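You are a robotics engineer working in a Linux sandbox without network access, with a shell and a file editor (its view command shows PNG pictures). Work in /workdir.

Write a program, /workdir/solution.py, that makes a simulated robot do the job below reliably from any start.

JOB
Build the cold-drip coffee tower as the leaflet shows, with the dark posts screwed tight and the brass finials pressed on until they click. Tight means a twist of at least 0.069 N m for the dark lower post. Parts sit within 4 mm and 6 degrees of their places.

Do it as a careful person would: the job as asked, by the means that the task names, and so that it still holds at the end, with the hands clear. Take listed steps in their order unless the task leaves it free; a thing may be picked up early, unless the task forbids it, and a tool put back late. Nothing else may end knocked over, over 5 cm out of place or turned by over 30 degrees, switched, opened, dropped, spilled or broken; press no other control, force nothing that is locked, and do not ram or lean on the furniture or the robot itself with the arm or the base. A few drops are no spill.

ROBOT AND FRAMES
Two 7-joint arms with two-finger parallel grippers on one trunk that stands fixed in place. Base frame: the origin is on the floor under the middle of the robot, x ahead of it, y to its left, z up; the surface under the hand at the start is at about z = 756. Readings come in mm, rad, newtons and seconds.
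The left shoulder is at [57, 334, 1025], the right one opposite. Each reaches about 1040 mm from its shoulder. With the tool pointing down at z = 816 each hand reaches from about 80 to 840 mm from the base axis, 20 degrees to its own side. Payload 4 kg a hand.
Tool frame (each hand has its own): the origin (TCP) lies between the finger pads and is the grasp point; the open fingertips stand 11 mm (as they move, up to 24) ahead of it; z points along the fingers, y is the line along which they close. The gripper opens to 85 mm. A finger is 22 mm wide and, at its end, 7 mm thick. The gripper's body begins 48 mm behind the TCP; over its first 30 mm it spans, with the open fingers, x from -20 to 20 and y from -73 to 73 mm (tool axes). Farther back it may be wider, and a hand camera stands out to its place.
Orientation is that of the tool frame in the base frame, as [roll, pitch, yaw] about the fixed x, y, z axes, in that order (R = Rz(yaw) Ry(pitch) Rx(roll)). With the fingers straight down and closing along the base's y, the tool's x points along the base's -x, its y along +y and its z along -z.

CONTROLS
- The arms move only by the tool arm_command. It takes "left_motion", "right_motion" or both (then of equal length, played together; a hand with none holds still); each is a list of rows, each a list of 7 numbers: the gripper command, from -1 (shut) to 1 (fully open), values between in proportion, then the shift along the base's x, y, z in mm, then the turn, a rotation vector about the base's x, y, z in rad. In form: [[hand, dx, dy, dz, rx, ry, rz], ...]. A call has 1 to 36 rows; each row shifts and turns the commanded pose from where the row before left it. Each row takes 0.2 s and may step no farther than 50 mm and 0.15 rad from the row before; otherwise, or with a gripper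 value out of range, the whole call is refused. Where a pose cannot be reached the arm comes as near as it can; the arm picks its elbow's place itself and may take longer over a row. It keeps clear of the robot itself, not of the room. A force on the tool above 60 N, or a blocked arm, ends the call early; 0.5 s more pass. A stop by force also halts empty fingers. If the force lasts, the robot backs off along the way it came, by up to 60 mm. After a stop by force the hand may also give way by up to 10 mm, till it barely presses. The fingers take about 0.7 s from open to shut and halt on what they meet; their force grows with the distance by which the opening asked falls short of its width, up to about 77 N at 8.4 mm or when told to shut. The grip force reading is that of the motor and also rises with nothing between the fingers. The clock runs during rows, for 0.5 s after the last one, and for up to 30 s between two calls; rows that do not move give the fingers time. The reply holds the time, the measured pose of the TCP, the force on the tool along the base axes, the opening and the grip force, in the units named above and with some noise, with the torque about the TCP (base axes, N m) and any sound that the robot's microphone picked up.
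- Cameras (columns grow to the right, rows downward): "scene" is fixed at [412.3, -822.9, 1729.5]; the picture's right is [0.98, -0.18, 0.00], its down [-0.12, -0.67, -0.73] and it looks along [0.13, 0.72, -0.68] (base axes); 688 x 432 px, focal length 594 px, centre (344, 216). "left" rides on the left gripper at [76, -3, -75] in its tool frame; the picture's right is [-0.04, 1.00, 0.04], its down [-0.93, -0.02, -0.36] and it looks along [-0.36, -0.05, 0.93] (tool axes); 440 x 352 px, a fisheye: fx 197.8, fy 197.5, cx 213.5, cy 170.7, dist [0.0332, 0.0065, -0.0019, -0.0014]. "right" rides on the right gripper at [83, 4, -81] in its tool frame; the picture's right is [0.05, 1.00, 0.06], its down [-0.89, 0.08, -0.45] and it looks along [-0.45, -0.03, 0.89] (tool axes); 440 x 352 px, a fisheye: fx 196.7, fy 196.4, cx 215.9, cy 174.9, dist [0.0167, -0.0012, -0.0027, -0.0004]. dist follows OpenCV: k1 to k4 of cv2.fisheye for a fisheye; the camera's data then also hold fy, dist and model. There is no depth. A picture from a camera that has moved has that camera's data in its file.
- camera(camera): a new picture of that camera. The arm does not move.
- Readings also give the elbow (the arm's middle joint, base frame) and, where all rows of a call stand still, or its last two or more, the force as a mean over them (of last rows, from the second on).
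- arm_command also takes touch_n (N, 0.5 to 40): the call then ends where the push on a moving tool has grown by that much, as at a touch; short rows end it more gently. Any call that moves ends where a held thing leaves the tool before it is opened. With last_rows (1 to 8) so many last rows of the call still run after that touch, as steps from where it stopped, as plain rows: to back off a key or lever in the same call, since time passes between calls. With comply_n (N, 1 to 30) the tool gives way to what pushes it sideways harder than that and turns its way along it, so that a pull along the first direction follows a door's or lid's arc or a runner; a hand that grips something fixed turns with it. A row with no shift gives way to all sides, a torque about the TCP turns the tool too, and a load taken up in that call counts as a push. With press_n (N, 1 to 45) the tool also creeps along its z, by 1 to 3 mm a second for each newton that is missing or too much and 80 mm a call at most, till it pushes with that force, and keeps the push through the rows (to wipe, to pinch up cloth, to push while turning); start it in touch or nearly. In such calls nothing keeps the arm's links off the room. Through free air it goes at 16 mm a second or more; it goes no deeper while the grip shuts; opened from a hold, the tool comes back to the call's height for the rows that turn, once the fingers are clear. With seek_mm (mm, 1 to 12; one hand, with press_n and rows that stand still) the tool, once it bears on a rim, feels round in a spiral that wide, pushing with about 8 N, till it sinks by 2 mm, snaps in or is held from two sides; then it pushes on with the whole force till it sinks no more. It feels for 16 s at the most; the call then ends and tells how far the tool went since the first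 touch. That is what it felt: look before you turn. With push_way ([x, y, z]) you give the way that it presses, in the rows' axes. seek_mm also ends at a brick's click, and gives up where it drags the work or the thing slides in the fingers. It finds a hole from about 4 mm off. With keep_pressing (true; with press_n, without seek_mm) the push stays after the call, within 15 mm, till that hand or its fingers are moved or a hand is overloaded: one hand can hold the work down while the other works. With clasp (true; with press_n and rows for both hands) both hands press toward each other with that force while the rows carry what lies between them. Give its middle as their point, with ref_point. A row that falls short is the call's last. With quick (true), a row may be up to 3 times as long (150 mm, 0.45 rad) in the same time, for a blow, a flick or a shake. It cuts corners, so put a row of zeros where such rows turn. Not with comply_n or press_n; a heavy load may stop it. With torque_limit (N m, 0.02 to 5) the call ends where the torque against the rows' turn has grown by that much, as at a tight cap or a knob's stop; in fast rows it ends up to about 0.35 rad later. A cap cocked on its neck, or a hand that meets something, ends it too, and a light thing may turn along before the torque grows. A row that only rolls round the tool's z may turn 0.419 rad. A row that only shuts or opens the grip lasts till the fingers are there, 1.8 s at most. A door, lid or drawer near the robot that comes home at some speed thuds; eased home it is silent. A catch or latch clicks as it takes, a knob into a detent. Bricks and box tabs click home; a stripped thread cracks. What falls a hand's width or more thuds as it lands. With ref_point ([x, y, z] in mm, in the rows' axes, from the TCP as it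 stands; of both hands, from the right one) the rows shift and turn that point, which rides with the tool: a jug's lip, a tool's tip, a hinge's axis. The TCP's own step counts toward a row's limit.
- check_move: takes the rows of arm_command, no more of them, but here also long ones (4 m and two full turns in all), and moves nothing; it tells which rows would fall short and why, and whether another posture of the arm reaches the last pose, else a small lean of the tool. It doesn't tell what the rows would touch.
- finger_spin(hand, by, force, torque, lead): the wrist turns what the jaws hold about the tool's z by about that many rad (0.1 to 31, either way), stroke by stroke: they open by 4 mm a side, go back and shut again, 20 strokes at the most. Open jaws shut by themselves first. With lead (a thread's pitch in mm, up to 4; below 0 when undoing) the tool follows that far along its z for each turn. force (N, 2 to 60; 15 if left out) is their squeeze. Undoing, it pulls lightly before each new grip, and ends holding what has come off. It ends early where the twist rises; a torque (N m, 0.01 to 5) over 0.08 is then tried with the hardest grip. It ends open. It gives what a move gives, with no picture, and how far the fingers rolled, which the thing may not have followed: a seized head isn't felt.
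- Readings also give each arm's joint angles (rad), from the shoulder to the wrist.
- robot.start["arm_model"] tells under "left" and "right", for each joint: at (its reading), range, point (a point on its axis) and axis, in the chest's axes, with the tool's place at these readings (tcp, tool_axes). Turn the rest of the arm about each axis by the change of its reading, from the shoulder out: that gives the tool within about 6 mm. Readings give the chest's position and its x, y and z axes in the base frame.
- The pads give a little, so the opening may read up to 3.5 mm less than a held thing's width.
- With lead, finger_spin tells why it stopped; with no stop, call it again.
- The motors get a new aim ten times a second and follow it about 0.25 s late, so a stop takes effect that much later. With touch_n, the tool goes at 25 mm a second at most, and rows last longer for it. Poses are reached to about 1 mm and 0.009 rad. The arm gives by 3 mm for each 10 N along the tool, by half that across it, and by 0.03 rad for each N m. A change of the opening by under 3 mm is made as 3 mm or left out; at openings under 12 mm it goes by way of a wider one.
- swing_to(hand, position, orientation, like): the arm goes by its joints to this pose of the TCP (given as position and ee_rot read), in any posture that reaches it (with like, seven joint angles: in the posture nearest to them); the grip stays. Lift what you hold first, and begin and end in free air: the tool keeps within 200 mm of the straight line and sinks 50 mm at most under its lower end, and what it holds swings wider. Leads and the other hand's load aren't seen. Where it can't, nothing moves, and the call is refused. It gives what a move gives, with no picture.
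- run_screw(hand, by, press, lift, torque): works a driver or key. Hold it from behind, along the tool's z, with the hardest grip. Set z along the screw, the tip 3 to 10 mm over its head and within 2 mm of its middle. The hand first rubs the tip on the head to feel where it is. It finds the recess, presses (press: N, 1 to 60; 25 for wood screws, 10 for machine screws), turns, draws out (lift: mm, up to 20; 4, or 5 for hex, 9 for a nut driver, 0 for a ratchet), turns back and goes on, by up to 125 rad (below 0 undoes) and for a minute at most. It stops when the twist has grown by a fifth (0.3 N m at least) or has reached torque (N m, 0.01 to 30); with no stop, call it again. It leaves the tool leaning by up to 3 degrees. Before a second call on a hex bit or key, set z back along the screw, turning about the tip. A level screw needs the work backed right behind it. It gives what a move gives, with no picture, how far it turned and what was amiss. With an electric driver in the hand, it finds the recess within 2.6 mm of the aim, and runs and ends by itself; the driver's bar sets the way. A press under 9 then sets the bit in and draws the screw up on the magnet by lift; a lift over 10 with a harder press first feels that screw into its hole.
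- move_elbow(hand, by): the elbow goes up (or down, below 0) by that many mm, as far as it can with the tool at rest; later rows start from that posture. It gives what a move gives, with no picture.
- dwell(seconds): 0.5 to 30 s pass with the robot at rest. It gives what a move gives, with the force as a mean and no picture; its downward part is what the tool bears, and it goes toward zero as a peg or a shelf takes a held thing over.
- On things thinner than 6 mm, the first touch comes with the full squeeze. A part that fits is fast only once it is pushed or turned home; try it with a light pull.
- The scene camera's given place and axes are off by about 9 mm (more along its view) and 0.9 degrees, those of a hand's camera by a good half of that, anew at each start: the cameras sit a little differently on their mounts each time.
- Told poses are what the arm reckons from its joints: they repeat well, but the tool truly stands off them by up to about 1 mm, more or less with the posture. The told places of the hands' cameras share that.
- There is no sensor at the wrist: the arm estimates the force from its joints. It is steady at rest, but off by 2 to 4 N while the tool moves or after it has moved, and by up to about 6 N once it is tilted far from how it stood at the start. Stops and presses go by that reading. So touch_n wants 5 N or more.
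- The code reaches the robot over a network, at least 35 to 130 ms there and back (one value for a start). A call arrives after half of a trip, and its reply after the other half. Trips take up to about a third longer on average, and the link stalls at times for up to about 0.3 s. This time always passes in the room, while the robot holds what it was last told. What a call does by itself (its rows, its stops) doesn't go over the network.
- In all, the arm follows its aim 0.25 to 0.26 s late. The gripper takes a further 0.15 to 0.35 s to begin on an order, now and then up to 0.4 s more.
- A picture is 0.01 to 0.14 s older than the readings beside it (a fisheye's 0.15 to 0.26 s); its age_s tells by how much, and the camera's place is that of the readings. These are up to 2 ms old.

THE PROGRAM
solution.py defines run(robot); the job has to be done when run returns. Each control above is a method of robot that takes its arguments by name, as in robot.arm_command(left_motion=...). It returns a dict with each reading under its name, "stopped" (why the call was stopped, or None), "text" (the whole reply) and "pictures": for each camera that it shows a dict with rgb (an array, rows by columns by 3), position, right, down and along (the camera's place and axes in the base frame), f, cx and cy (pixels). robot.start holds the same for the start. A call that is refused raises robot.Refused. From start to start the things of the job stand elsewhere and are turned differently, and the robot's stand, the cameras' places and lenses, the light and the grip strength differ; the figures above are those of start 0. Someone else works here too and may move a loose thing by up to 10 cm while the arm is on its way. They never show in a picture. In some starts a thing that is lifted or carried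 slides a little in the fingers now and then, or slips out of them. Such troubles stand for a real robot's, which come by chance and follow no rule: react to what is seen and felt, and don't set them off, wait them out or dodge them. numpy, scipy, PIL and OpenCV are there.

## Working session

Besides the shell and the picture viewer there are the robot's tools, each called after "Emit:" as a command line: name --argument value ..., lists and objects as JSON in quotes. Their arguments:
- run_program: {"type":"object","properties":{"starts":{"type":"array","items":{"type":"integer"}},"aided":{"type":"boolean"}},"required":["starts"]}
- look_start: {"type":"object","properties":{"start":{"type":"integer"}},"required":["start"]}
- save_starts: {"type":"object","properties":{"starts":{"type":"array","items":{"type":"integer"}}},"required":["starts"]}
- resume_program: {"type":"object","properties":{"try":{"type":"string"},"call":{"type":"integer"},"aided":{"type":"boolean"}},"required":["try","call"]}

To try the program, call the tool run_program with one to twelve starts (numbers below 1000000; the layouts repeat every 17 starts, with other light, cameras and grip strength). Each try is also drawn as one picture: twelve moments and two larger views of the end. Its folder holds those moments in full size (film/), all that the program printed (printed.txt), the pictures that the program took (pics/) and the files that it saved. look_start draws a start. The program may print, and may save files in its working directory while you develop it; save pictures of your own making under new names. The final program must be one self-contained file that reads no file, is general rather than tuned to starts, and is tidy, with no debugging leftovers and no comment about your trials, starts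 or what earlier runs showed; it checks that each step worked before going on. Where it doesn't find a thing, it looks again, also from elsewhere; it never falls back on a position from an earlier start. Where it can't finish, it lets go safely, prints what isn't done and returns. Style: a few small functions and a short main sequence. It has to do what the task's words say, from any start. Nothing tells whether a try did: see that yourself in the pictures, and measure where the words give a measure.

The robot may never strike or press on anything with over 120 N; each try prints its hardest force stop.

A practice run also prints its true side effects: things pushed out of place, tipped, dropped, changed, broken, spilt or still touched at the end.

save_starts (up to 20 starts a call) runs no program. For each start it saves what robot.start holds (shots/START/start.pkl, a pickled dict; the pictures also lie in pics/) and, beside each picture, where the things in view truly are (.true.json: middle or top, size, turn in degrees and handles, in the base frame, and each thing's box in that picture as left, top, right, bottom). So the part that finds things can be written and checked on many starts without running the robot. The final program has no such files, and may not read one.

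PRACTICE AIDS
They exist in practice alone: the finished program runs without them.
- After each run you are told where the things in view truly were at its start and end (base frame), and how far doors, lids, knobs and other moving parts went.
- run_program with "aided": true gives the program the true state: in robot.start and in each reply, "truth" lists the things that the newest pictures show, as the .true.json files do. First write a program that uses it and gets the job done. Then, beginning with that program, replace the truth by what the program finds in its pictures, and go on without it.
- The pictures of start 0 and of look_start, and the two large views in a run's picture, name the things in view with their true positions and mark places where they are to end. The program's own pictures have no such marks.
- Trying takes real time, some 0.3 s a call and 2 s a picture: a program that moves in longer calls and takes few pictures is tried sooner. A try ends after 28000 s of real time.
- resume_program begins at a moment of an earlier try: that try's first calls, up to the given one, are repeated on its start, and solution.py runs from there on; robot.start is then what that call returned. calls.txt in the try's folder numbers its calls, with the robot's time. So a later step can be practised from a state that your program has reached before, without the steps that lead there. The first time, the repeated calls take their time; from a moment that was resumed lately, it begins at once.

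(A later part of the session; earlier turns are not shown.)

View /workdir/dev/a.png

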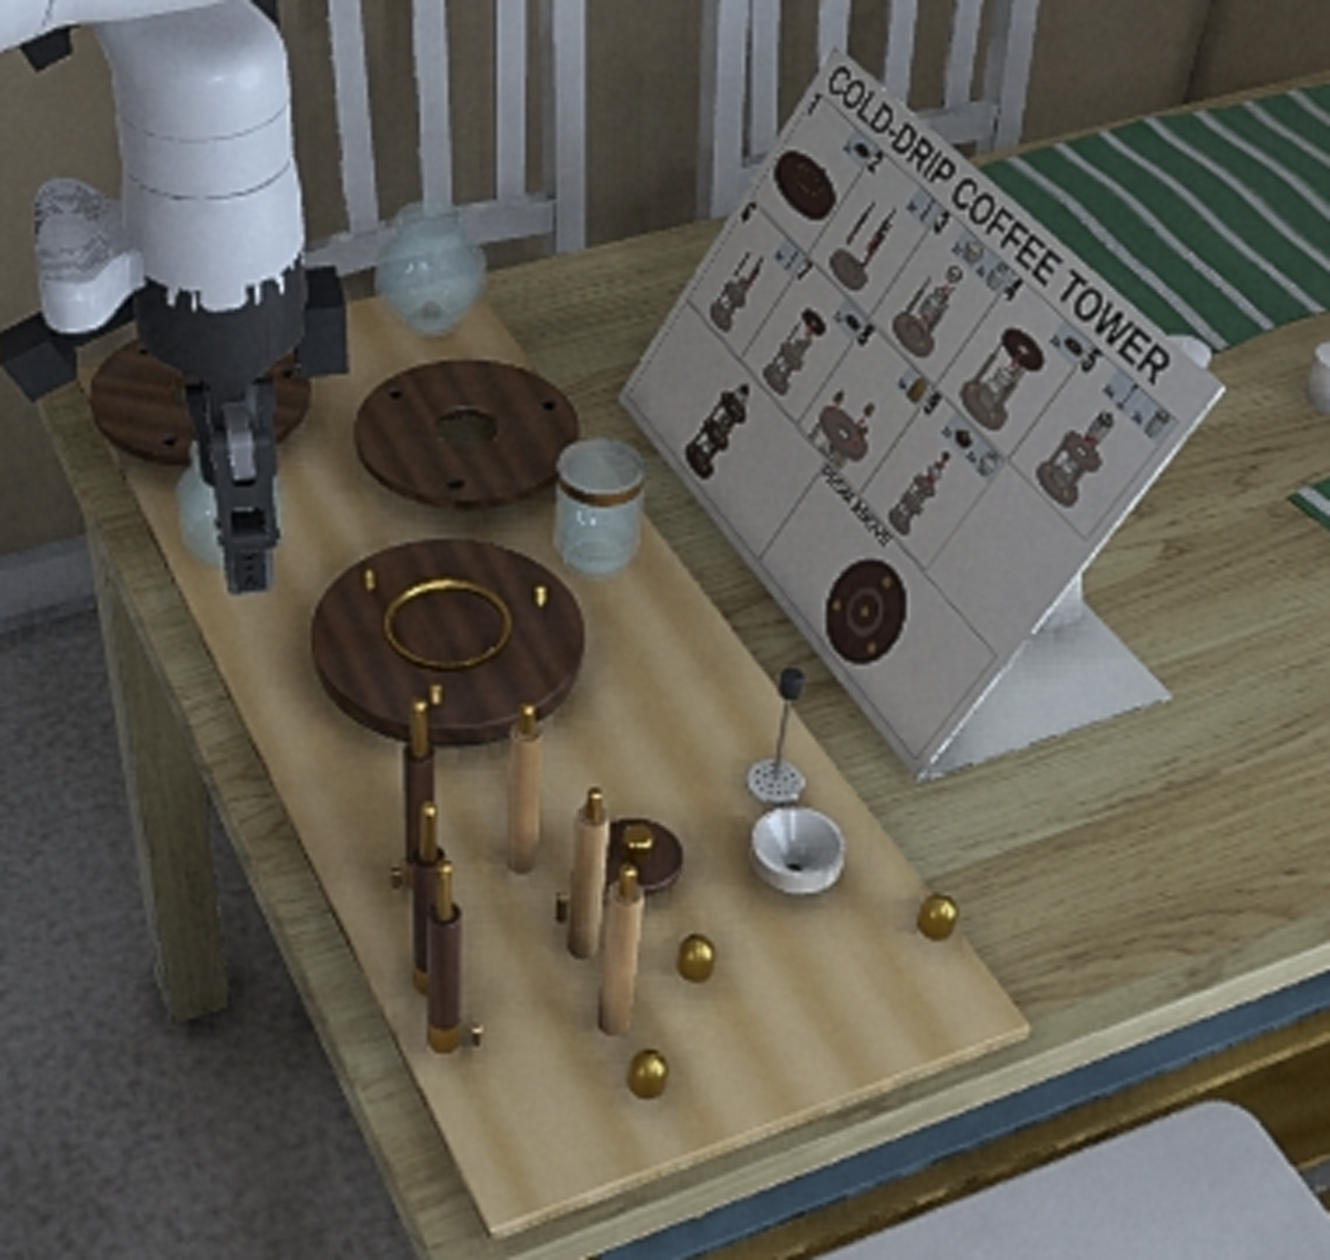

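View /workdir/dev/b.png

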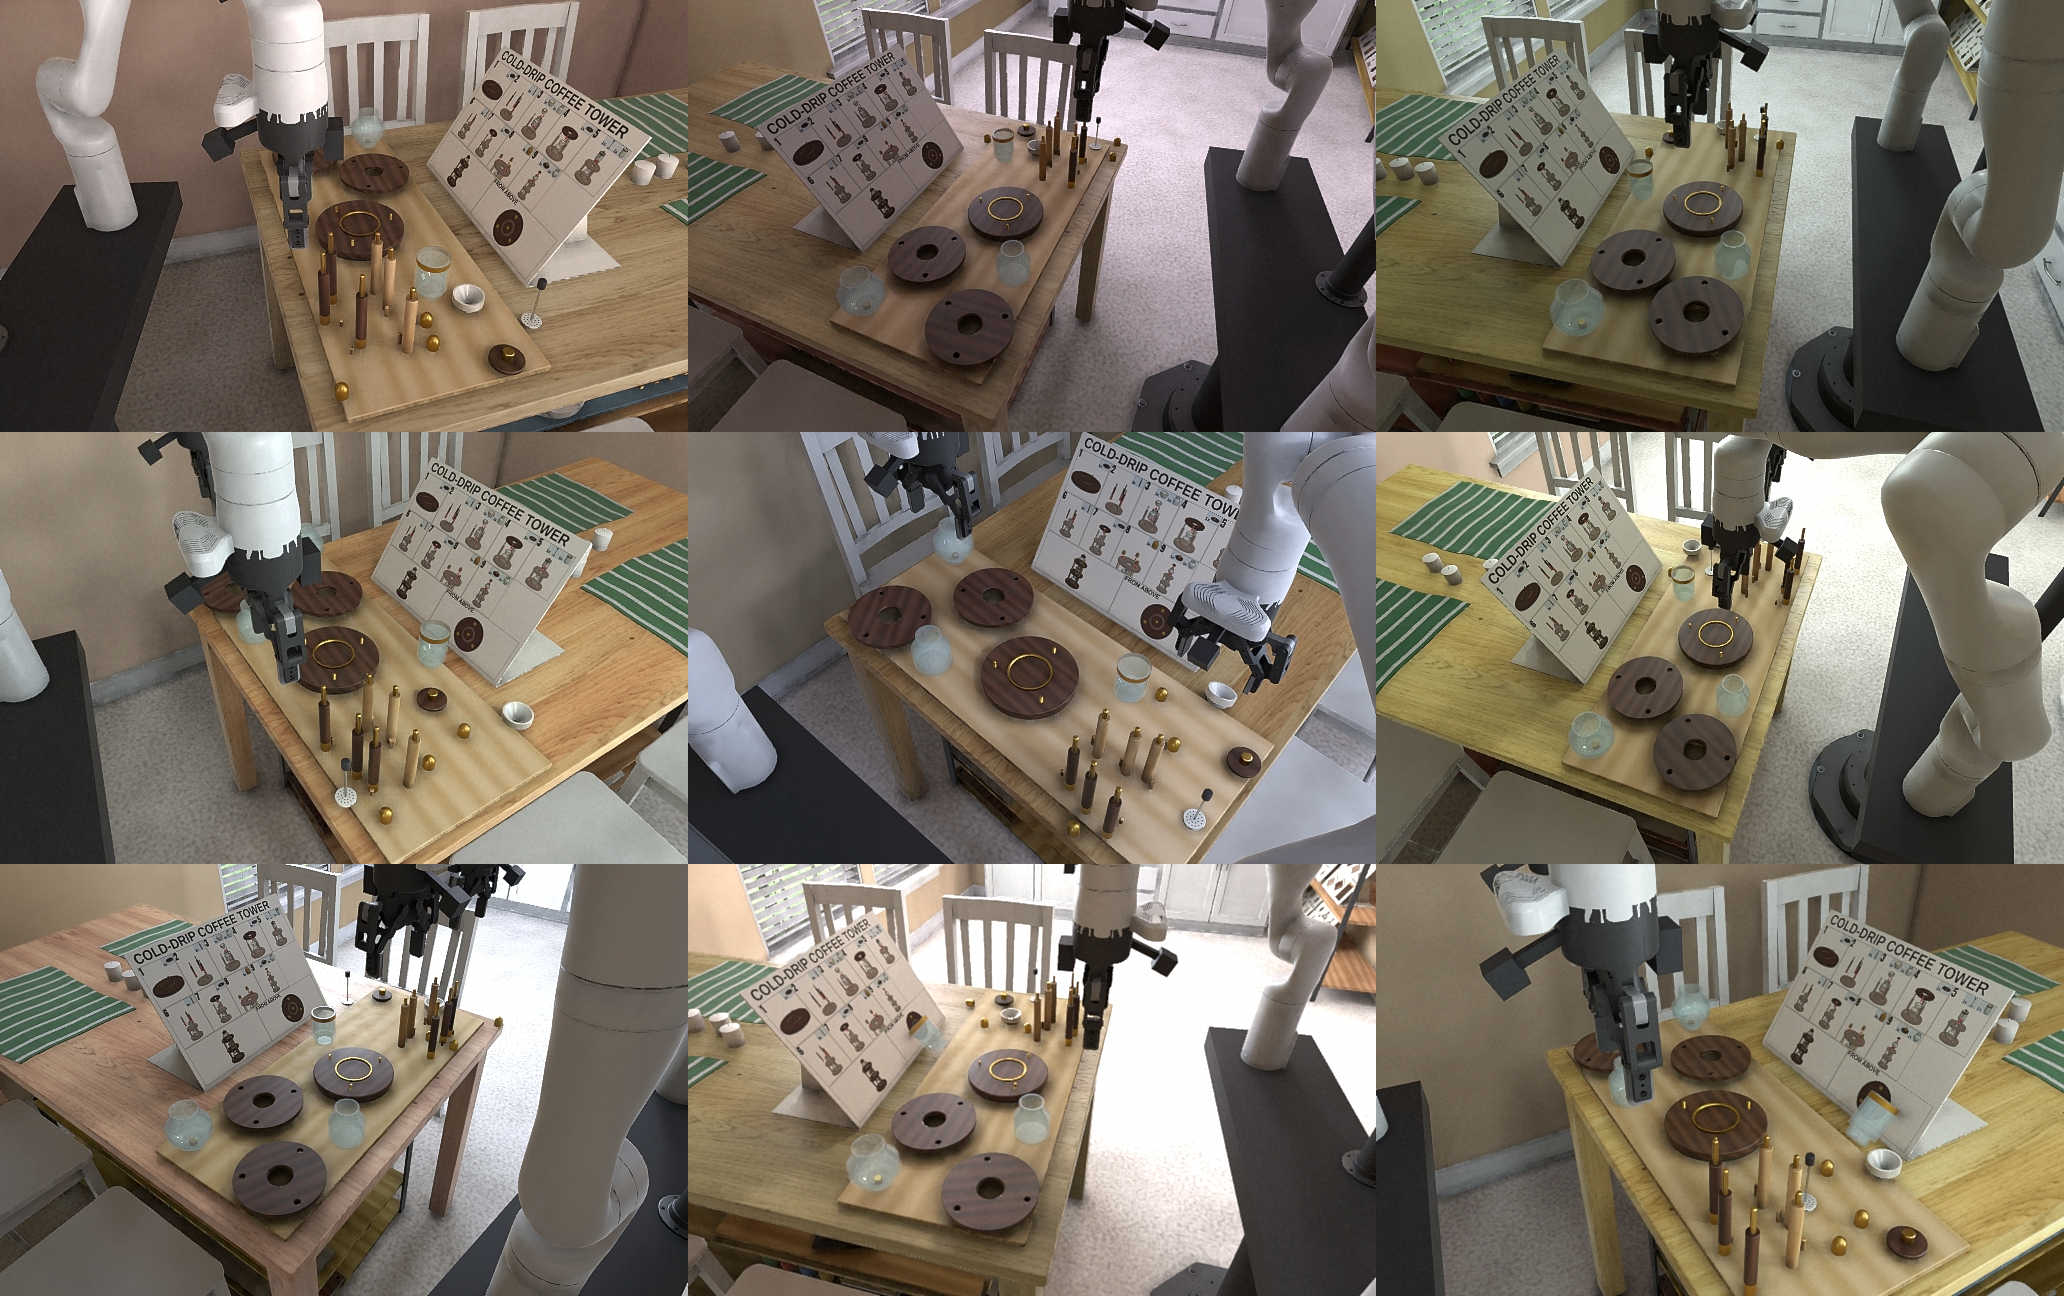

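```bash
cd /workdir && python3 -c "
import pickle,cv2,numpy as np
ims=[pickle.load(open(f'shots/{s}/start.pkl','rb'))['pictures']['scene']['rgb'] for s in range(17)]
ims+= [ims[0],ims[0]]
cv2.imwrite('dev/b.png',np.vstack([np.hstack(ims[i:i+3]) for i in (10,13,16)])[:,:,::-1])
"
python3 -c "
import json,glob,pickle
for s in range(17):
    th={}
    for c in ['scene','left','right']:
        for t in json.load(open(f'shots/{s}/pics/000_{c}.true.json'))['things']:
            th[(t['name'],tuple(t['centre']))]=t
    st=pickle.load(open(f'shots/{s}/start.pkl','rb'))
    print('---',s,len(th),st['left_position'],st['right_position'],st['left_ee_rot'],st['right_ee_rot'],st['pictures']['scene']['position'],st['chest position'])
    print('; '.join(t['name'].split()[-1][:4]+str([int(x) for x in t['centre'][:2]]+[int(t['foot_top_z'][0])])+(' TILT%d'%t['tilt'] if t['tilt'] else '')+(' S%d Y%d'%(t['size'][0],t['yaw']) if 'base' in t['name'] else '') for k,t in sorted(th.items())))
"

```

```text
--- 0 16 [465.4, 280.9, 1052.3] [453.5, -71.4, 1085.2] [3.142, 0.002, 3.14] [-3.14, 0.0, 3.14] [ 412.3 -822.9 1729.5] [0.1, -0.2, 1024.7]
fini[685, -143, 768]; fini[829, -139, 768]; funn[761, -85, 768]; post[535, -127, 768]; post[543, -53, 768]; cham[709, 203, 768]; glob[646, 499, 768]; lid[670, -66, 768]; filt[770, -18, 768]; post[604, -50, 768]; post[626, -118, 768]; post[631, -172, 768]; shel[459, 419, 780]; shel[645, 338, 780]; cara[467, 268, 768]; base[593, 133, 768] S179 Y-78
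--- 1 16 [419.2, 346.5, 1075.2] [455.7, -63.2, 1017.6] [-3.14, 0.001, -3.141] [3.141, 0.0, -3.141] [ 486.  -577.8 1400.1] [0.2, 0.1, 1024.8]
fini[502, -138, 768]; fini[640, -63, 768]; funn[712, 18, 768]; post[483, -4, 768]; post[495, 40, 768]; cham[657, 49, 768]; glob[601, 556, 768]; lid[739, -100, 768]; filt[807, -14, 757]; post[567, 56, 768]; post[583, 19, 768]; post[601, -66, 768]; shel[453, 490, 779]; shel[601, 406, 779]; cara[436, 339, 768]; base[555, 215, 768] S166 Y-77
--- 2 16 [455.8, 60.9, 1113.7] [508.1, -366.4, 1030.0] [3.141, 0.0, 3.142] [-3.142, 0.0, 3.142] [ 393.7  669.3 1425.2] [-0.1, 0.0, 1024.8]
fini[418, -321, 751]; fini[764, -331, 751]; funn[614, -293, 762]; post[502, -171, 762]; post[507, -225, 762]; cham[689, -241, 762]; glob[799, 264, 762]; lid[664, -379, 762]; filt[467, -352, 762]; post[564, -302, 762]; post[574, -250, 762]; post[575, -183, 762]; shel[601, 266, 773]; shel[740, 126, 773]; cara[563, 128, 762]; base[624, -32, 762] S166 Y-100
--- 3 16 [458.7, 291.4, 1082.2] [527.8, -128.1, 1002.6] [-3.141, 0.0, -3.141] [3.142, 0.0, -3.141] [ 306.4  820.9 1391.5] [-0.0, -0.0, 1024.7]
fini[363, -206, 757]; fini[477, -276, 757]; funn[517, -249, 757]; post[397, -70, 757]; post[401, -105, 757]; cham[640, 71, 757]; glob[617, 429, 757]; lid[647, -177, 757]; filt[419, -238, 757]; post[450, -125, 757]; post[470, -88, 757]; post[494, -175, 757]; shel[438, 372, 768]; shel[584, 277, 768]; cara[402, 246, 757]; base[495, 94, 757] S172 Y-89
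--- 4 16 [470.1, 274.1, 1061.0] [437.0, -143.0, 1084.5] [-3.14, 0.001, -3.14] [3.142, 0.0, 3.14] [ 314.3 -576.3 1481.8] [-0.2, -0.2, 1024.8]
fini[661, -167, 761]; fini[749, -135, 761]; funn[855, -144, 749]; post[524, -64, 761]; post[548, -135, 761]; cham[792, 41, 761]; glob[703, 472, 761]; lid[737, -52, 761]; filt[514, -165, 761]; post[605, -56, 761]; post[615, -183, 761]; post[630, -95, 761]; shel[508, 413, 773]; shel[687, 314, 773]; cara[507, 261, 761]; base[619, 118, 761] S176 Y-83
--- 5 16 [421.3, 182.4, 1112.4] [493.2, -226.7, 1043.2] [3.14, -0.002, -3.142] [3.14, -0.002, 3.141] [  -7.7 -348.5 1628.8] [0.1, 0.1, 1024.9]
fini[314, -159, 749]; fini[608, -133, 761]; funn[672, -215, 741] TILT23; post[350, -155, 761]; post[366, -113, 761]; cham[575, -85, 761]; glob[636, 409, 761]; lid[578, -308, 761]; filt[442, -294, 761]; post[440, -114, 761]; post[444, -168, 761]; post[456, -200, 761]; shel[421, 375, 772]; shel[591, 255, 772]; cara[401, 235, 761]; base[487, 72, 761] S178 Y-93
--- 6 16 [490.7, 234.1, 1034.7] [532.9, -107.3, 1018.0] [3.142, 0.0, 3.142] [3.14, 0.0, 3.14] [ 319.   771.6 1566.5] [0.1, -0.0, 1024.9]
fini[495, -221, 756]; fini[596, -146, 756]; funn[741, -134, 756]; post[444, -38, 756]; post[458, -74, 756]; cham[688, 38, 756]; glob[677, 482, 756]; lid[680, -197, 756]; filt[661, -76, 756]; post[524, -144, 756]; post[544, -94, 756]; post[554, -36, 756]; shel[492, 425, 767]; shel[647, 328, 767]; cara[465, 293, 756]; base[561, 142, 756] S174 Y-88
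--- 7 16 [410.8, 206.9, 1102.1] [520.6, -155.6, 1033.1] [3.141, 0.0, -3.142] [-3.142, 0.0, -3.14] [  16.5  707.2 1397.6] [-0.0, 0.1, 1024.9]
fini[469, -99, 758]; fini[529, -89, 758]; funn[601, -200, 758]; post[486, -36, 758]; post[502, -104, 758]; cham[697, 90, 758]; glob[626, 479, 758]; lid[734, -153, 758]; filt[796, -87, 747]; post[560, -24, 758]; post[570, -146, 758]; post[570, -66, 758]; shel[449, 422, 770]; shel[616, 327, 770]; cara[445, 271, 758]; base[557, 137, 758] S169 Y-81
--- 8 16 [452.7, 77.2, 1035.1] [496.7, -382.5, 1038.6] [-3.14, 0.0, 3.14] [-3.138, 0.0, 3.142] [ 438.   668.6 1379.8] [-0.2, 0.0, 1024.8]
fini[614, -304, 773]; fini[723, -312, 773]; funn[663, -344, 773]; post[501, -310, 773]; post[511, -264, 773]; cham[822, -202, 751] TILT46; glob[772, 199, 773]; lid[701, -438, 773]; filt[621, -466, 773]; post[561, -361, 773]; post[569, -323, 773]; post[586, -270, 773]; shel[586, 193, 784]; shel[725, 55, 784]; cara[546, 42, 773]; base[622, -114, 773] S168 Y-95
--- 9 16 [434.7, 148.5, 1088.7] [401.9, -224.0, 1117.9] [-3.142, -0.002, -3.141] [-3.141, 0.001, -3.142] [ 290.1 -661.6 1403.6] [0.1, 0.1, 1024.8]
fini[713, -219, 769]; fini[726, -113, 769]; funn[805, -147, 769]; post[520, -185, 769]; post[531, -131, 769]; cham[838, -65, 748] TILT41; glob[711, 397, 769]; lid[743, -279, 769]; filt[661, -155, 769]; post[590, -239, 769]; post[605, -133, 769]; post[621, -183, 769]; shel[526, 349, 780]; shel[689, 243, 780]; cara[511, 198, 769]; base[615, 54, 769] S172 Y-85
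--- 10 16 [541.8, 39.0, 1094.9] [521.1, -348.7, 1019.3] [-3.14, -0.004, -3.14] [-3.14, 0.0, 3.14] [ 267.9  575.4 1491. ] [0.1, -0.0, 1024.9]
fini[427, -468, 763]; fini[560, -397, 775]; funn[668, -400, 775]; post[421, -287, 775]; post[445, -236, 775]; cham[703, -178, 775]; glob[677, 252, 775]; lid[627, -325, 775]; filt[714, -305, 775]; post[507, -299, 775]; post[521, -238, 775]; post[534, -340, 775]; shel[497, 201, 786]; shel[640, 103, 786]; cara[459, 77, 775]; base[547, -76, 775] S171 Y-91
--- 11 16 [376.2, 0.4, 1029.6] [474.4, -587.4, 1031.6] [-3.141, -0.002, -3.14] [-3.14, 0.0, -3.142] [  33.5 -745.4 1487.4] [0.0, -0.0, 1024.8]
fini[305, -513, 759]; fini[534, -354, 771]; funn[583, -457, 771]; post[395, -358, 771]; post[396, -300, 771]; cham[657, -268, 771]; glob[721, 134, 771]; lid[570, -536, 771]; filt[665, -463, 759]; post[461, -348, 771]; post[468, -418, 771]; post[471, -316, 771]; shel[550, 141, 782]; shel[655, -6, 782]; cara[472, 5, 771]; base[528, -163, 771] S171 Y-102
--- 12 16 [418.9, 189.7, 1089.7] [441.0, -130.7, 1115.6] [-3.142, 0.0, 3.142] [3.141, 0.0, -3.141] [ 372.4  844.  1413.8] [-0.0, -0.1, 1024.7]
fini[553, -280, 775]; fini[667, -265, 775]; funn[765, -128, 775]; post[536, -145, 775]; post[539, -80, 775]; cham[771, 69, 775]; glob[743, 451, 775]; lid[690, -141, 775]; filt[855, -182, 763]; post[579, -71, 775]; post[599, -198, 775]; post[617, -122, 775]; shel[559, 397, 787]; shel[712, 291, 787]; cara[524, 254, 775]; base[625, 98, 775] S180 Y-88
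--- 13 16 [526.1, 136.6, 1033.4] [420.5, -186.6, 1075.2] [3.141, 0.0, -3.14] [3.14, 0.002, 3.14] [ 384.7  734.8 1536.6] [0.0, -0.0, 1025.0]
fini[288, -172, 762]; fini[450, -273, 774]; funn[642, -269, 762]; post[350, -178, 774]; post[359, -129, 774]; cham[575, -109, 774]; glob[675, 340, 774]; lid[348, -297, 774]; filt[456, -166, 774]; post[417, -220, 774]; post[422, -153, 774]; post[431, -121, 774]; shel[502, 334, 785]; shel[611, 198, 785]; cara[426, 204, 774]; base[486, 35, 774] S173 Y-101
--- 14 16 [504.9, 200.5, 1046.0] [412.7, -201.5, 1100.9] [-3.14, 0.0, 3.141] [3.142, 0.0, -3.14] [ 101.9 -870.4 1723.7] [0.2, 0.1, 1024.8]
fini[452, -319, 760]; fini[507, -312, 760]; funn[731, -228, 742] TILT22; post[395, -198, 760]; post[409, -122, 760]; cham[684, 20, 760]; glob[644, 396, 760]; lid[644, -297, 760]; filt[392, -256, 760]; post[483, -204, 760]; post[487, -131, 760]; post[507, -270, 760]; shel[458, 367, 772]; shel[611, 237, 772]; cara[422, 203, 760]; base[520, 45, 760] S180 Y-89
--- 15 16 [454.9, 298.3, 1049.8] [480.7, -552.0, 1033.1] [-3.141, 0.0, -3.141] [3.141, 0.001, 3.14] [  92.6 -783.9 1529.9] [0.0, -0.2, 1024.7]
fini[398, -135, 771]; fini[417, -188, 771]; funn[646, -145, 771]; post[401, -22, 771]; post[403, 22, 771]; cham[558, 86, 771]; glob[556, 540, 771]; lid[501, -143, 771]; filt[532, -12, 771]; post[460, -26, 771]; post[478, 32, 771]; post[499, -91, 771]; shel[363, 484, 782]; shel[542, 387, 782]; cara[368, 333, 771]; base[479, 195, 771] S171 Y-82
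--- 16 16 [543.4, 6.9, 1070.6] [456.3, -441.8, 1080.7] [3.141, 0.0, 3.141] [3.141, 0.0, -3.14] [ -61.1 -656.3 1429.9] [0.1, -0.0, 1024.8]
fini[339, -328, 750] TILT94; fini[514, -508, 767]; funn[578, -504, 767]; post[405, -356, 767]; post[420, -276, 767]; cham[672, -237, 767]; glob[735, 164, 767]; lid[628, -422, 767]; filt[560, -339, 767]; post[471, -336, 767]; post[485, -409, 767]; post[494, -291, 767]; shel[553, 175, 778]; shel[672, 23, 778]; cara[489, 30, 767]; base[549, -137, 767] S171 Y-101
```

View /workdir/dev/b.png

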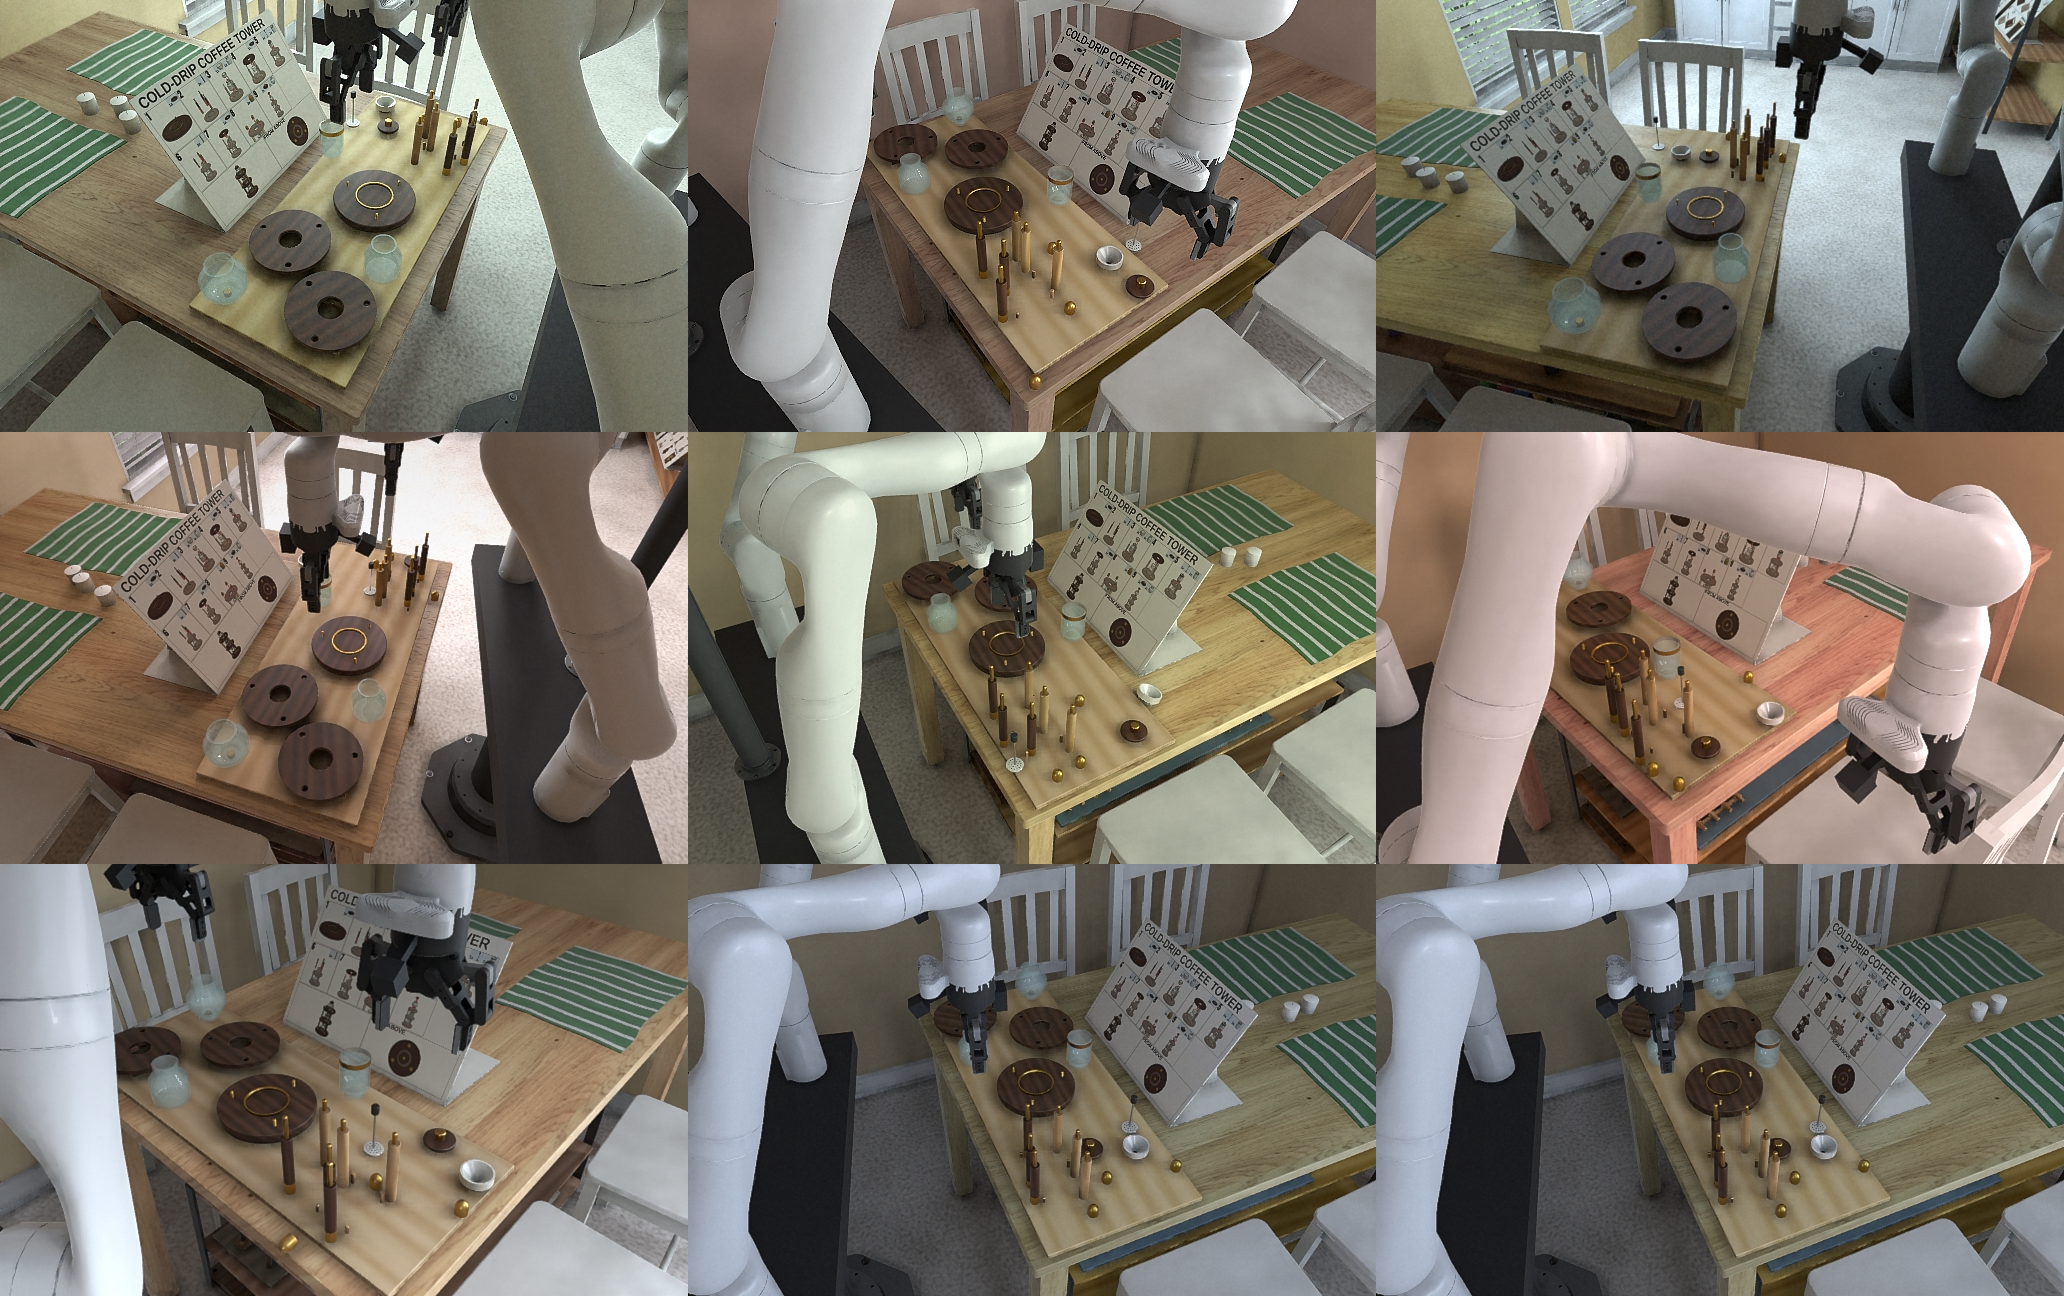

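Emit:
look_start --start 9

```text
time: 0.0
left_position: [434.7, 148.5, 1088.7]
left_ee_rot: [-3.142, -0.002, -3.141]
left_force: [0.1, 0.3, -0.4]
left_torque: [-0.01, 0.02, 0.01]
left_width: 85.2
left_gripper_force: 0.1
left_joint angles: [0.035, 0.3, -0.576, 1.414, 0.162, 1.475, 2.536]
left_elbow: [182.0, 332.0, 1428.1]
right_position: [401.9, -224.0, 1117.9]
right_ee_rot: [-3.141, 0.001, -3.142]
right_force: [0.0, 0.1, 0.0]
right_torque: [-0.01, 0.0, 0.01]
right_width: 85.2
right_gripper_force: 0.1
right_joint angles: [-0.346, 0.162, -0.766, 1.499, 0.112, 1.525, 2.721]
right_elbow: [117.0, -358.0, 1440.9]
chest position: [0.1, 0.1, 1024.8]
chest axes: [[1.0, -0.0001, 0.0], [0.0001, 1.0, 0.0], [0.0, 0.0, 1.0]]
pictures: runs/002_start9/pics/000_scene.png, runs/002_start9/pics/000_right.png, runs/002_start9/pics/000_left.png
```

```bash
cd /workdir && cat > dev/lib0.py <<'EOF'
import numpy as np, cv2, pickle, time
from scipy.spatial.transform import Rotation as Rot

def project(p, X):
    d = np.asarray(X, float) - p['position']
    x, y, z = d @ p['right'], d @ p['down'], d @ p['along']
    if 'dist' not in p:
        return np.stack([p['cx'] + p['f'] * x / z, p['cy'] + p['f'] * y / z], -1)
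    r = np.hypot(x, y) + 1e-9
    t = np.arctan2(r, z); k = p['dist']
    td = t * (1 + k[0]*t**2 + k[1]*t**4 + k[2]*t**6 + k[3]*t**8)
    return np.stack([p['cx'] + p['f'] * td * x / r, p['cy'] + p['fy'] * td * y / r], -1)

def ray(p, uv):
    uv = np.asarray(uv, float)
    x = (uv[..., 0] - p['cx']) / p['f']; y = (uv[..., 1] - p['cy']) / p.get('fy', p['f'])
    if 'dist' not in p:
        z = np.ones_like(x)
    else:
        td = np.hypot(x, y) + 1e-9; t = td.copy(); k = p['dist']
        for _ in range(10):
            t = td / (1 + k[0]*t**2 + k[1]*t**4 + k[2]*t**6 + k[3]*t**8)
        x, y, z = x / td * np.sin(t), y / td * np.sin(t), np.cos(t)
    d = x[..., None] * np.array(p['right']) + y[..., None] * np.array(p['down']) + z[..., None] * np.array(p['along'])
    return d / np.linalg.norm(d, axis=-1, keepdims=True)

def on_plane(p, uv, z):
    d = ray(p, uv)
    return p['position'] + d * ((z - p['position'][2]) / d[..., 2:3])
EOF
python3 -c "
import sys; sys.path.insert(0,'dev')
from lib0 import *
s=pickle.load(open('shots/0/start.pkl','rb'))
p=s['pictures']['scene']
a=on_plane(p,[[220+620/3.5,40+400/3.5],[220+920/3.5,40+778/3.5]],757); print(a)
for z in (900,950,980,1000): print(on_plane(p,[[220+835/3.5,40+48/3.5],[220+1225/3.5,40+390/3.5]],z))
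print(on_plane(p,[[220+495/3.5,40+1232/3.5],[220+1030/3.5,40+1025/3.5],[220+75/3.5,40+370/3.5]],768))
"

```

```text
[[792.37457113 426.8475373  757.        ]
 [881.01679407   4.71787183 757.        ]]
[[1033.81411304  683.54964843  900.        ]
 [1135.5850631   179.9144974   900.        ]]
[[ 996.35093564  592.74496799  950.        ]
 [1091.98741011  119.4675717   950.        ]]
[[ 973.8730292   538.26215973  980.        ]
 [1065.82881832   83.19941628  980.        ]]
[[ 958.88775825  501.94028756 1000.        ]
 [1048.38975712   59.020646   1000.        ]]
[[ 547.9803196  -267.2644302   768.        ]
 [ 870.09372447 -195.36314307  768.        ]
 [ 378.91675557  528.57570206  768.        ]]
```

View /workdir/runs/002_start9/pics/000_scene.png

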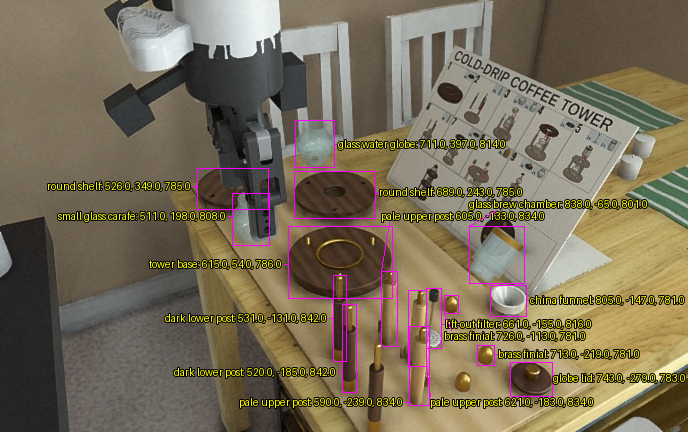

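```bash
cd /workdir && cat > dev/mot0.py <<'EOF'

class Arm:
    def __init__(s, robot, side):
        s.robot, s.side = robot, side
        s.read(robot.start); s.p, s.R = s.mp.copy(), s.mR.copy(); s.g = 1.0
    def read(s, r):
        s.r = r
        s.mp = np.array(r[s.side + '_position']); s.mR = Rot.from_euler('xyz', r[s.side + '_ee_rot']).as_matrix()
        s.w = r[s.side + '_width']; s.F = np.array(r[s.side + '_force']); s.T = np.array(r[s.side + '_torque'])
    def rows(s, rows, **kw):
        r = s.robot.arm_command(**{s.side + '_motion': [[float(v) for v in x] for x in rows]}, **kw)
        s.read(r)
        if r['stopped'] or kw: s.p, s.R = s.mp.copy(), s.mR.copy()
        else:
            for x in rows:
                s.p = s.p + x[1:4]; s.R = Rot.from_rotvec(x[4:7]).as_matrix() @ s.R
        return r
    def go(s, p=None, R=None, step=40, turn=0.13, **kw):
        d = np.zeros(3) if p is None else np.array(p) - s.p
        w = np.zeros(3) if R is None else Rot.from_matrix(R @ s.R.T).as_rotvec()
        n = max(1, int(np.ceil(max(np.linalg.norm(d) / step, np.linalg.norm(w) / turn))))
        rows = [[s.g, *(d / n), *(w / n)]] * n
        for i in range(0, n, 36):
            r = s.rows(rows[i:i + 36], **kw)
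            if r['stopped']: print('STOP', r['text']); break
        return r
    def grip(s, w):
        s.g = float(np.clip(w / 42.5 - 1, -1, 1))
        return s.rows([[s.g, 0, 0, 0, 0, 0, 0]])

def down(yaw):
    return Rot.from_euler('z', yaw, degrees=True).as_matrix() @ np.diag([-1., 1, -1])
EOF
cat dev/lib0.py dev/mot0.py > solution.py; cat >> solution.py <<'EOF'

def run(robot):
    L, Rr = Arm(robot, 'left'), Arm(robot, 'right')
    p = robot.start['pictures']['left']
    Ct = L.R.T @ np.array([p['right'], p['down'], p['along']]).T
    ct = L.R.T @ (p['position'] - L.p)
    O = np.array([948, 465, 1015.]); u = np.array([.208, -.978, 0]); v = np.array([-.509, -.108, -.854]); n = -np.cross(u, v)
    print(n)
    Rr.go([400, -400, 1100])
    C = np.array([-u, -v, -n]).T
    U, _, Vt = np.linalg.svd(C @ Ct.T); R = U @ Vt
    pics = []
    L.go([600, 300, 1080], R)
    for a, b, d in [(215, 150, 260), (60, 85, 135), (135, 85, 135), (215, 85, 135), (295, 85, 135), (375, 85, 135), (295, 170, 135), (215, 170, 135), (135, 170, 135), (55, 170, 135), (110, 215, 150), (280, 215, 150)]:
        c = O + a * u + b * v + d * n
        r = L.go(c - R @ ct, R)
        print(L.mp - L.p)
        r2 = robot.camera(camera='left')
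        pics.append(r2['pictures']['left'])
    print(r.keys(), r['text'], r2['text'], list(r['pictures']))
    pickle.dump(pics, open('leaf.pkl', 'wb'))
EOF
```

```text
(no output)
```

Emit:
run_program --starts '[0]'

```text
start 0: the program ran to its end; ended at 23 s after 26 calls; force stops 0; side effects: none; picture: runs/003_start0/film.png
truly, at the start (base frame, mm): tower base middle [593.0, 133.0, 786.0], turned -78.0 degrees; pale upper post middle [604.0, -50.0, 835.0], turned -129.0 degrees; pale upper post middle [626.0, -118.0, 835.0], turned 119.0 degrees; pale upper post middle [631.0, -172.0, 835.0], turned -73.0 degrees; round shelf middle [645.0, 338.0, 785.0], turned -78.0 degrees; round shelf middle [459.0, 419.0, 785.0], turned 155.0 degrees; small glass carafe middle [467.0, 268.0, 809.0], turned -78.0 degrees; china funnel middle [761.0, -85.0, 781.0], turned -117.0 degrees; glass brew chamber middle [709.0, 203.0, 810.0], turned -100.0 degrees; lift-out filter middle [770.0, -18.0, 817.0], turned 135.0 degrees; glass water globe middle [646.0, 499.0, 815.0], turned -78.0 degrees; globe lid middle [670.0, -66.0, 783.0], turned -101.0 degrees; dark lower post middle [543.0, -53.0, 843.0], turned 112.0 degrees; brass finial middle [829.0, -139.0, 780.0], turned 96.0 degrees; dark lower post middle [535.0, -127.0, 843.0], turned 48.0 degrees; brass finial middle [685.0, -143.0, 780.0], turned -178.0 degrees
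truly, at the end (base frame, mm): tower base middle [593.0, 133.0, 786.0], turned -78.0 degrees; pale upper post middle [604.0, -50.0, 835.0], turned -129.0 degrees; pale upper post middle [626.0, -118.0, 835.0], turned 119.0 degrees; pale upper post middle [631.0, -172.0, 835.0], turned -73.0 degrees; round shelf middle [645.0, 338.0, 785.0], turned -78.0 degrees; round shelf middle [459.0, 419.0, 785.0], turned 155.0 degrees; small glass carafe middle [467.0, 268.0, 809.0], turned -78.0 degrees; china funnel middle [761.0, -85.0, 781.0], turned -117.0 degrees; glass brew chamber middle [709.0, 203.0, 810.0], turned -100.0 degrees; lift-out filter middle [770.0, -18.0, 817.0], turned 135.0 degrees; glass water globe middle [646.0, 499.0, 815.0], turned -78.0 degrees; globe lid middle [670.0, -66.0, 783.0], turned -101.0 degrees; dark lower post middle [543.0, -53.0, 843.0], turned 112.0 degrees; brass finial middle [829.0, -139.0, 780.0], turned 96.0 degrees; dark lower post middle [535.0, -127.0, 843.0], turned 48.0 degrees; brass finial middle [685.0, -143.0, 780.0], turned -178.0 degrees
[-0.835212 -0.177632  0.520266]
[-0.24953472  0.64275434  0.68984753]
[-0.79603472  1.52875434  1.01309753]
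[-0.29603472  0.67875434  1.21309753]
[-3.23603472  9.71875434  0.81309753]
[-19.97603472  77.25875434   0.81309753]
[-36.11603472 146.39875434  -0.58690247]
[-37.61103472 142.13875434   5.30309753]
[-3.51710347e+01  1.46098754e+02  1.03097529e-01]
[-35.33103472 145.25875434  -1.49690247]
[-35.59103472 145.11875434  -1.69690247]
[-35.89785472 145.83323434  -0.87089247]
[-35.45785472 145.19323434  -1.47089247]
dict_keys(['stopped', 'text', 'time', 'left_position', 'left_ee_rot', 'left_force', 'left_torque', 'left_width', 'left_gripper_force', 'left_joint angles', 'left_elbow', 'right_position', 'right_ee_rot', 'right_force', 'right_torque', 'right_width', 'right_gripper_force', 'right_joint angles', 'right_elbow', "left joints allow a turn about the tool's z of", 'chest position', 'chest axes', 'pictures']) time: 23.1
left_position: [837.6, 317.5, 894.4]
left_ee_rot: [3.131, 0.674, -2.883]
left_force: [-0.7, -2.0, -0.5]
left_torque: [0.12, -0.2, 0.26]
left_width: 85.1
left_gripper_force: 0.1
left_joint angles: [-0.197, 0.981, -0.663, 1.204, 1.281, 0.747, 1.976]
left_elbow: [399.0, 404.1, 1262.0]
right_position: [400.1, -400.0, 1100.3]
right_ee_rot: [-3.14, -0.002, 3.14]
right_force: [-1.7, -2.1, -1.1]
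right_torque: [0.1, -0.23, -0.01]
right_width: 85.1
right_gripper_force: 0.0
right_joint angles: [-1.201, 0.265, -1.269, 1.571, 0.255, 1.494, 3.061]
right_elbow: [89.0, -431.1, 1432.0]
left joints allow a turn about the tool's z of: [1.047, -6.283]
chest position: [0.1, -0.3, 1024.7]
chest axes: [[1.0, -0.0001, 0.0], [0.0001, 1.0, 0.0], [0.0, 0.0, 1.0]] taken []
```

```bash
cd /workdir; ls -R runs/003_start0 | head -70; cat runs/003_start0/calls.txt | cut -c1-200 | head; python3 -c "
import pickle,cv2,numpy as np
P=pickle.load(open('runs/003_start0/leaf.pkl','rb'))
ims=[p['rgb'][::-1,::-1,::-1] for p in P]
cv2.imwrite('dev/a.png',np.vstack([np.hstack(ims[i:i+4]) for i in (0,4,8)]))
"
```

```text
runs/003_start0:
calls.txt
film
film.png
leaf.pkl
pics
printed.txt
solution.py

runs/003_start0/film:
00_0s.png
01_0s.png
02_5s.png
03_5s.png
04_10s.png
05_10s.png
06_15s.png
07_15s.png
08_21s.png
09_21s.png
10_23s.png
11_23s.png

runs/003_start0/pics:
000_left.json
000_left.png
000_right.json
000_right.png
000_scene.json
000_scene.png
005_left.json
005_left.png
007_left.json
007_left.png
010_left.json
010_left.png
012_left.json
012_left.png
014_left.json
014_left.png
016_left.json
016_left.png
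018_left.json
018_left.png
021_left.json
021_left.png
023_left.json
023_left.png
025_left.json
025_left.png
028_left.json
028_left.png
030_left.json
030_left.png
1 3.2 s arm_command
2 5.0 s arm_command
3 7.5 s arm_command
4 7.6 s camera
5 9.4 s arm_command
6 9.4 s camera
7 10.4 s arm_command
8 10.5 s camera
9 11.8 s arm_command
10 11.9 s camera
```

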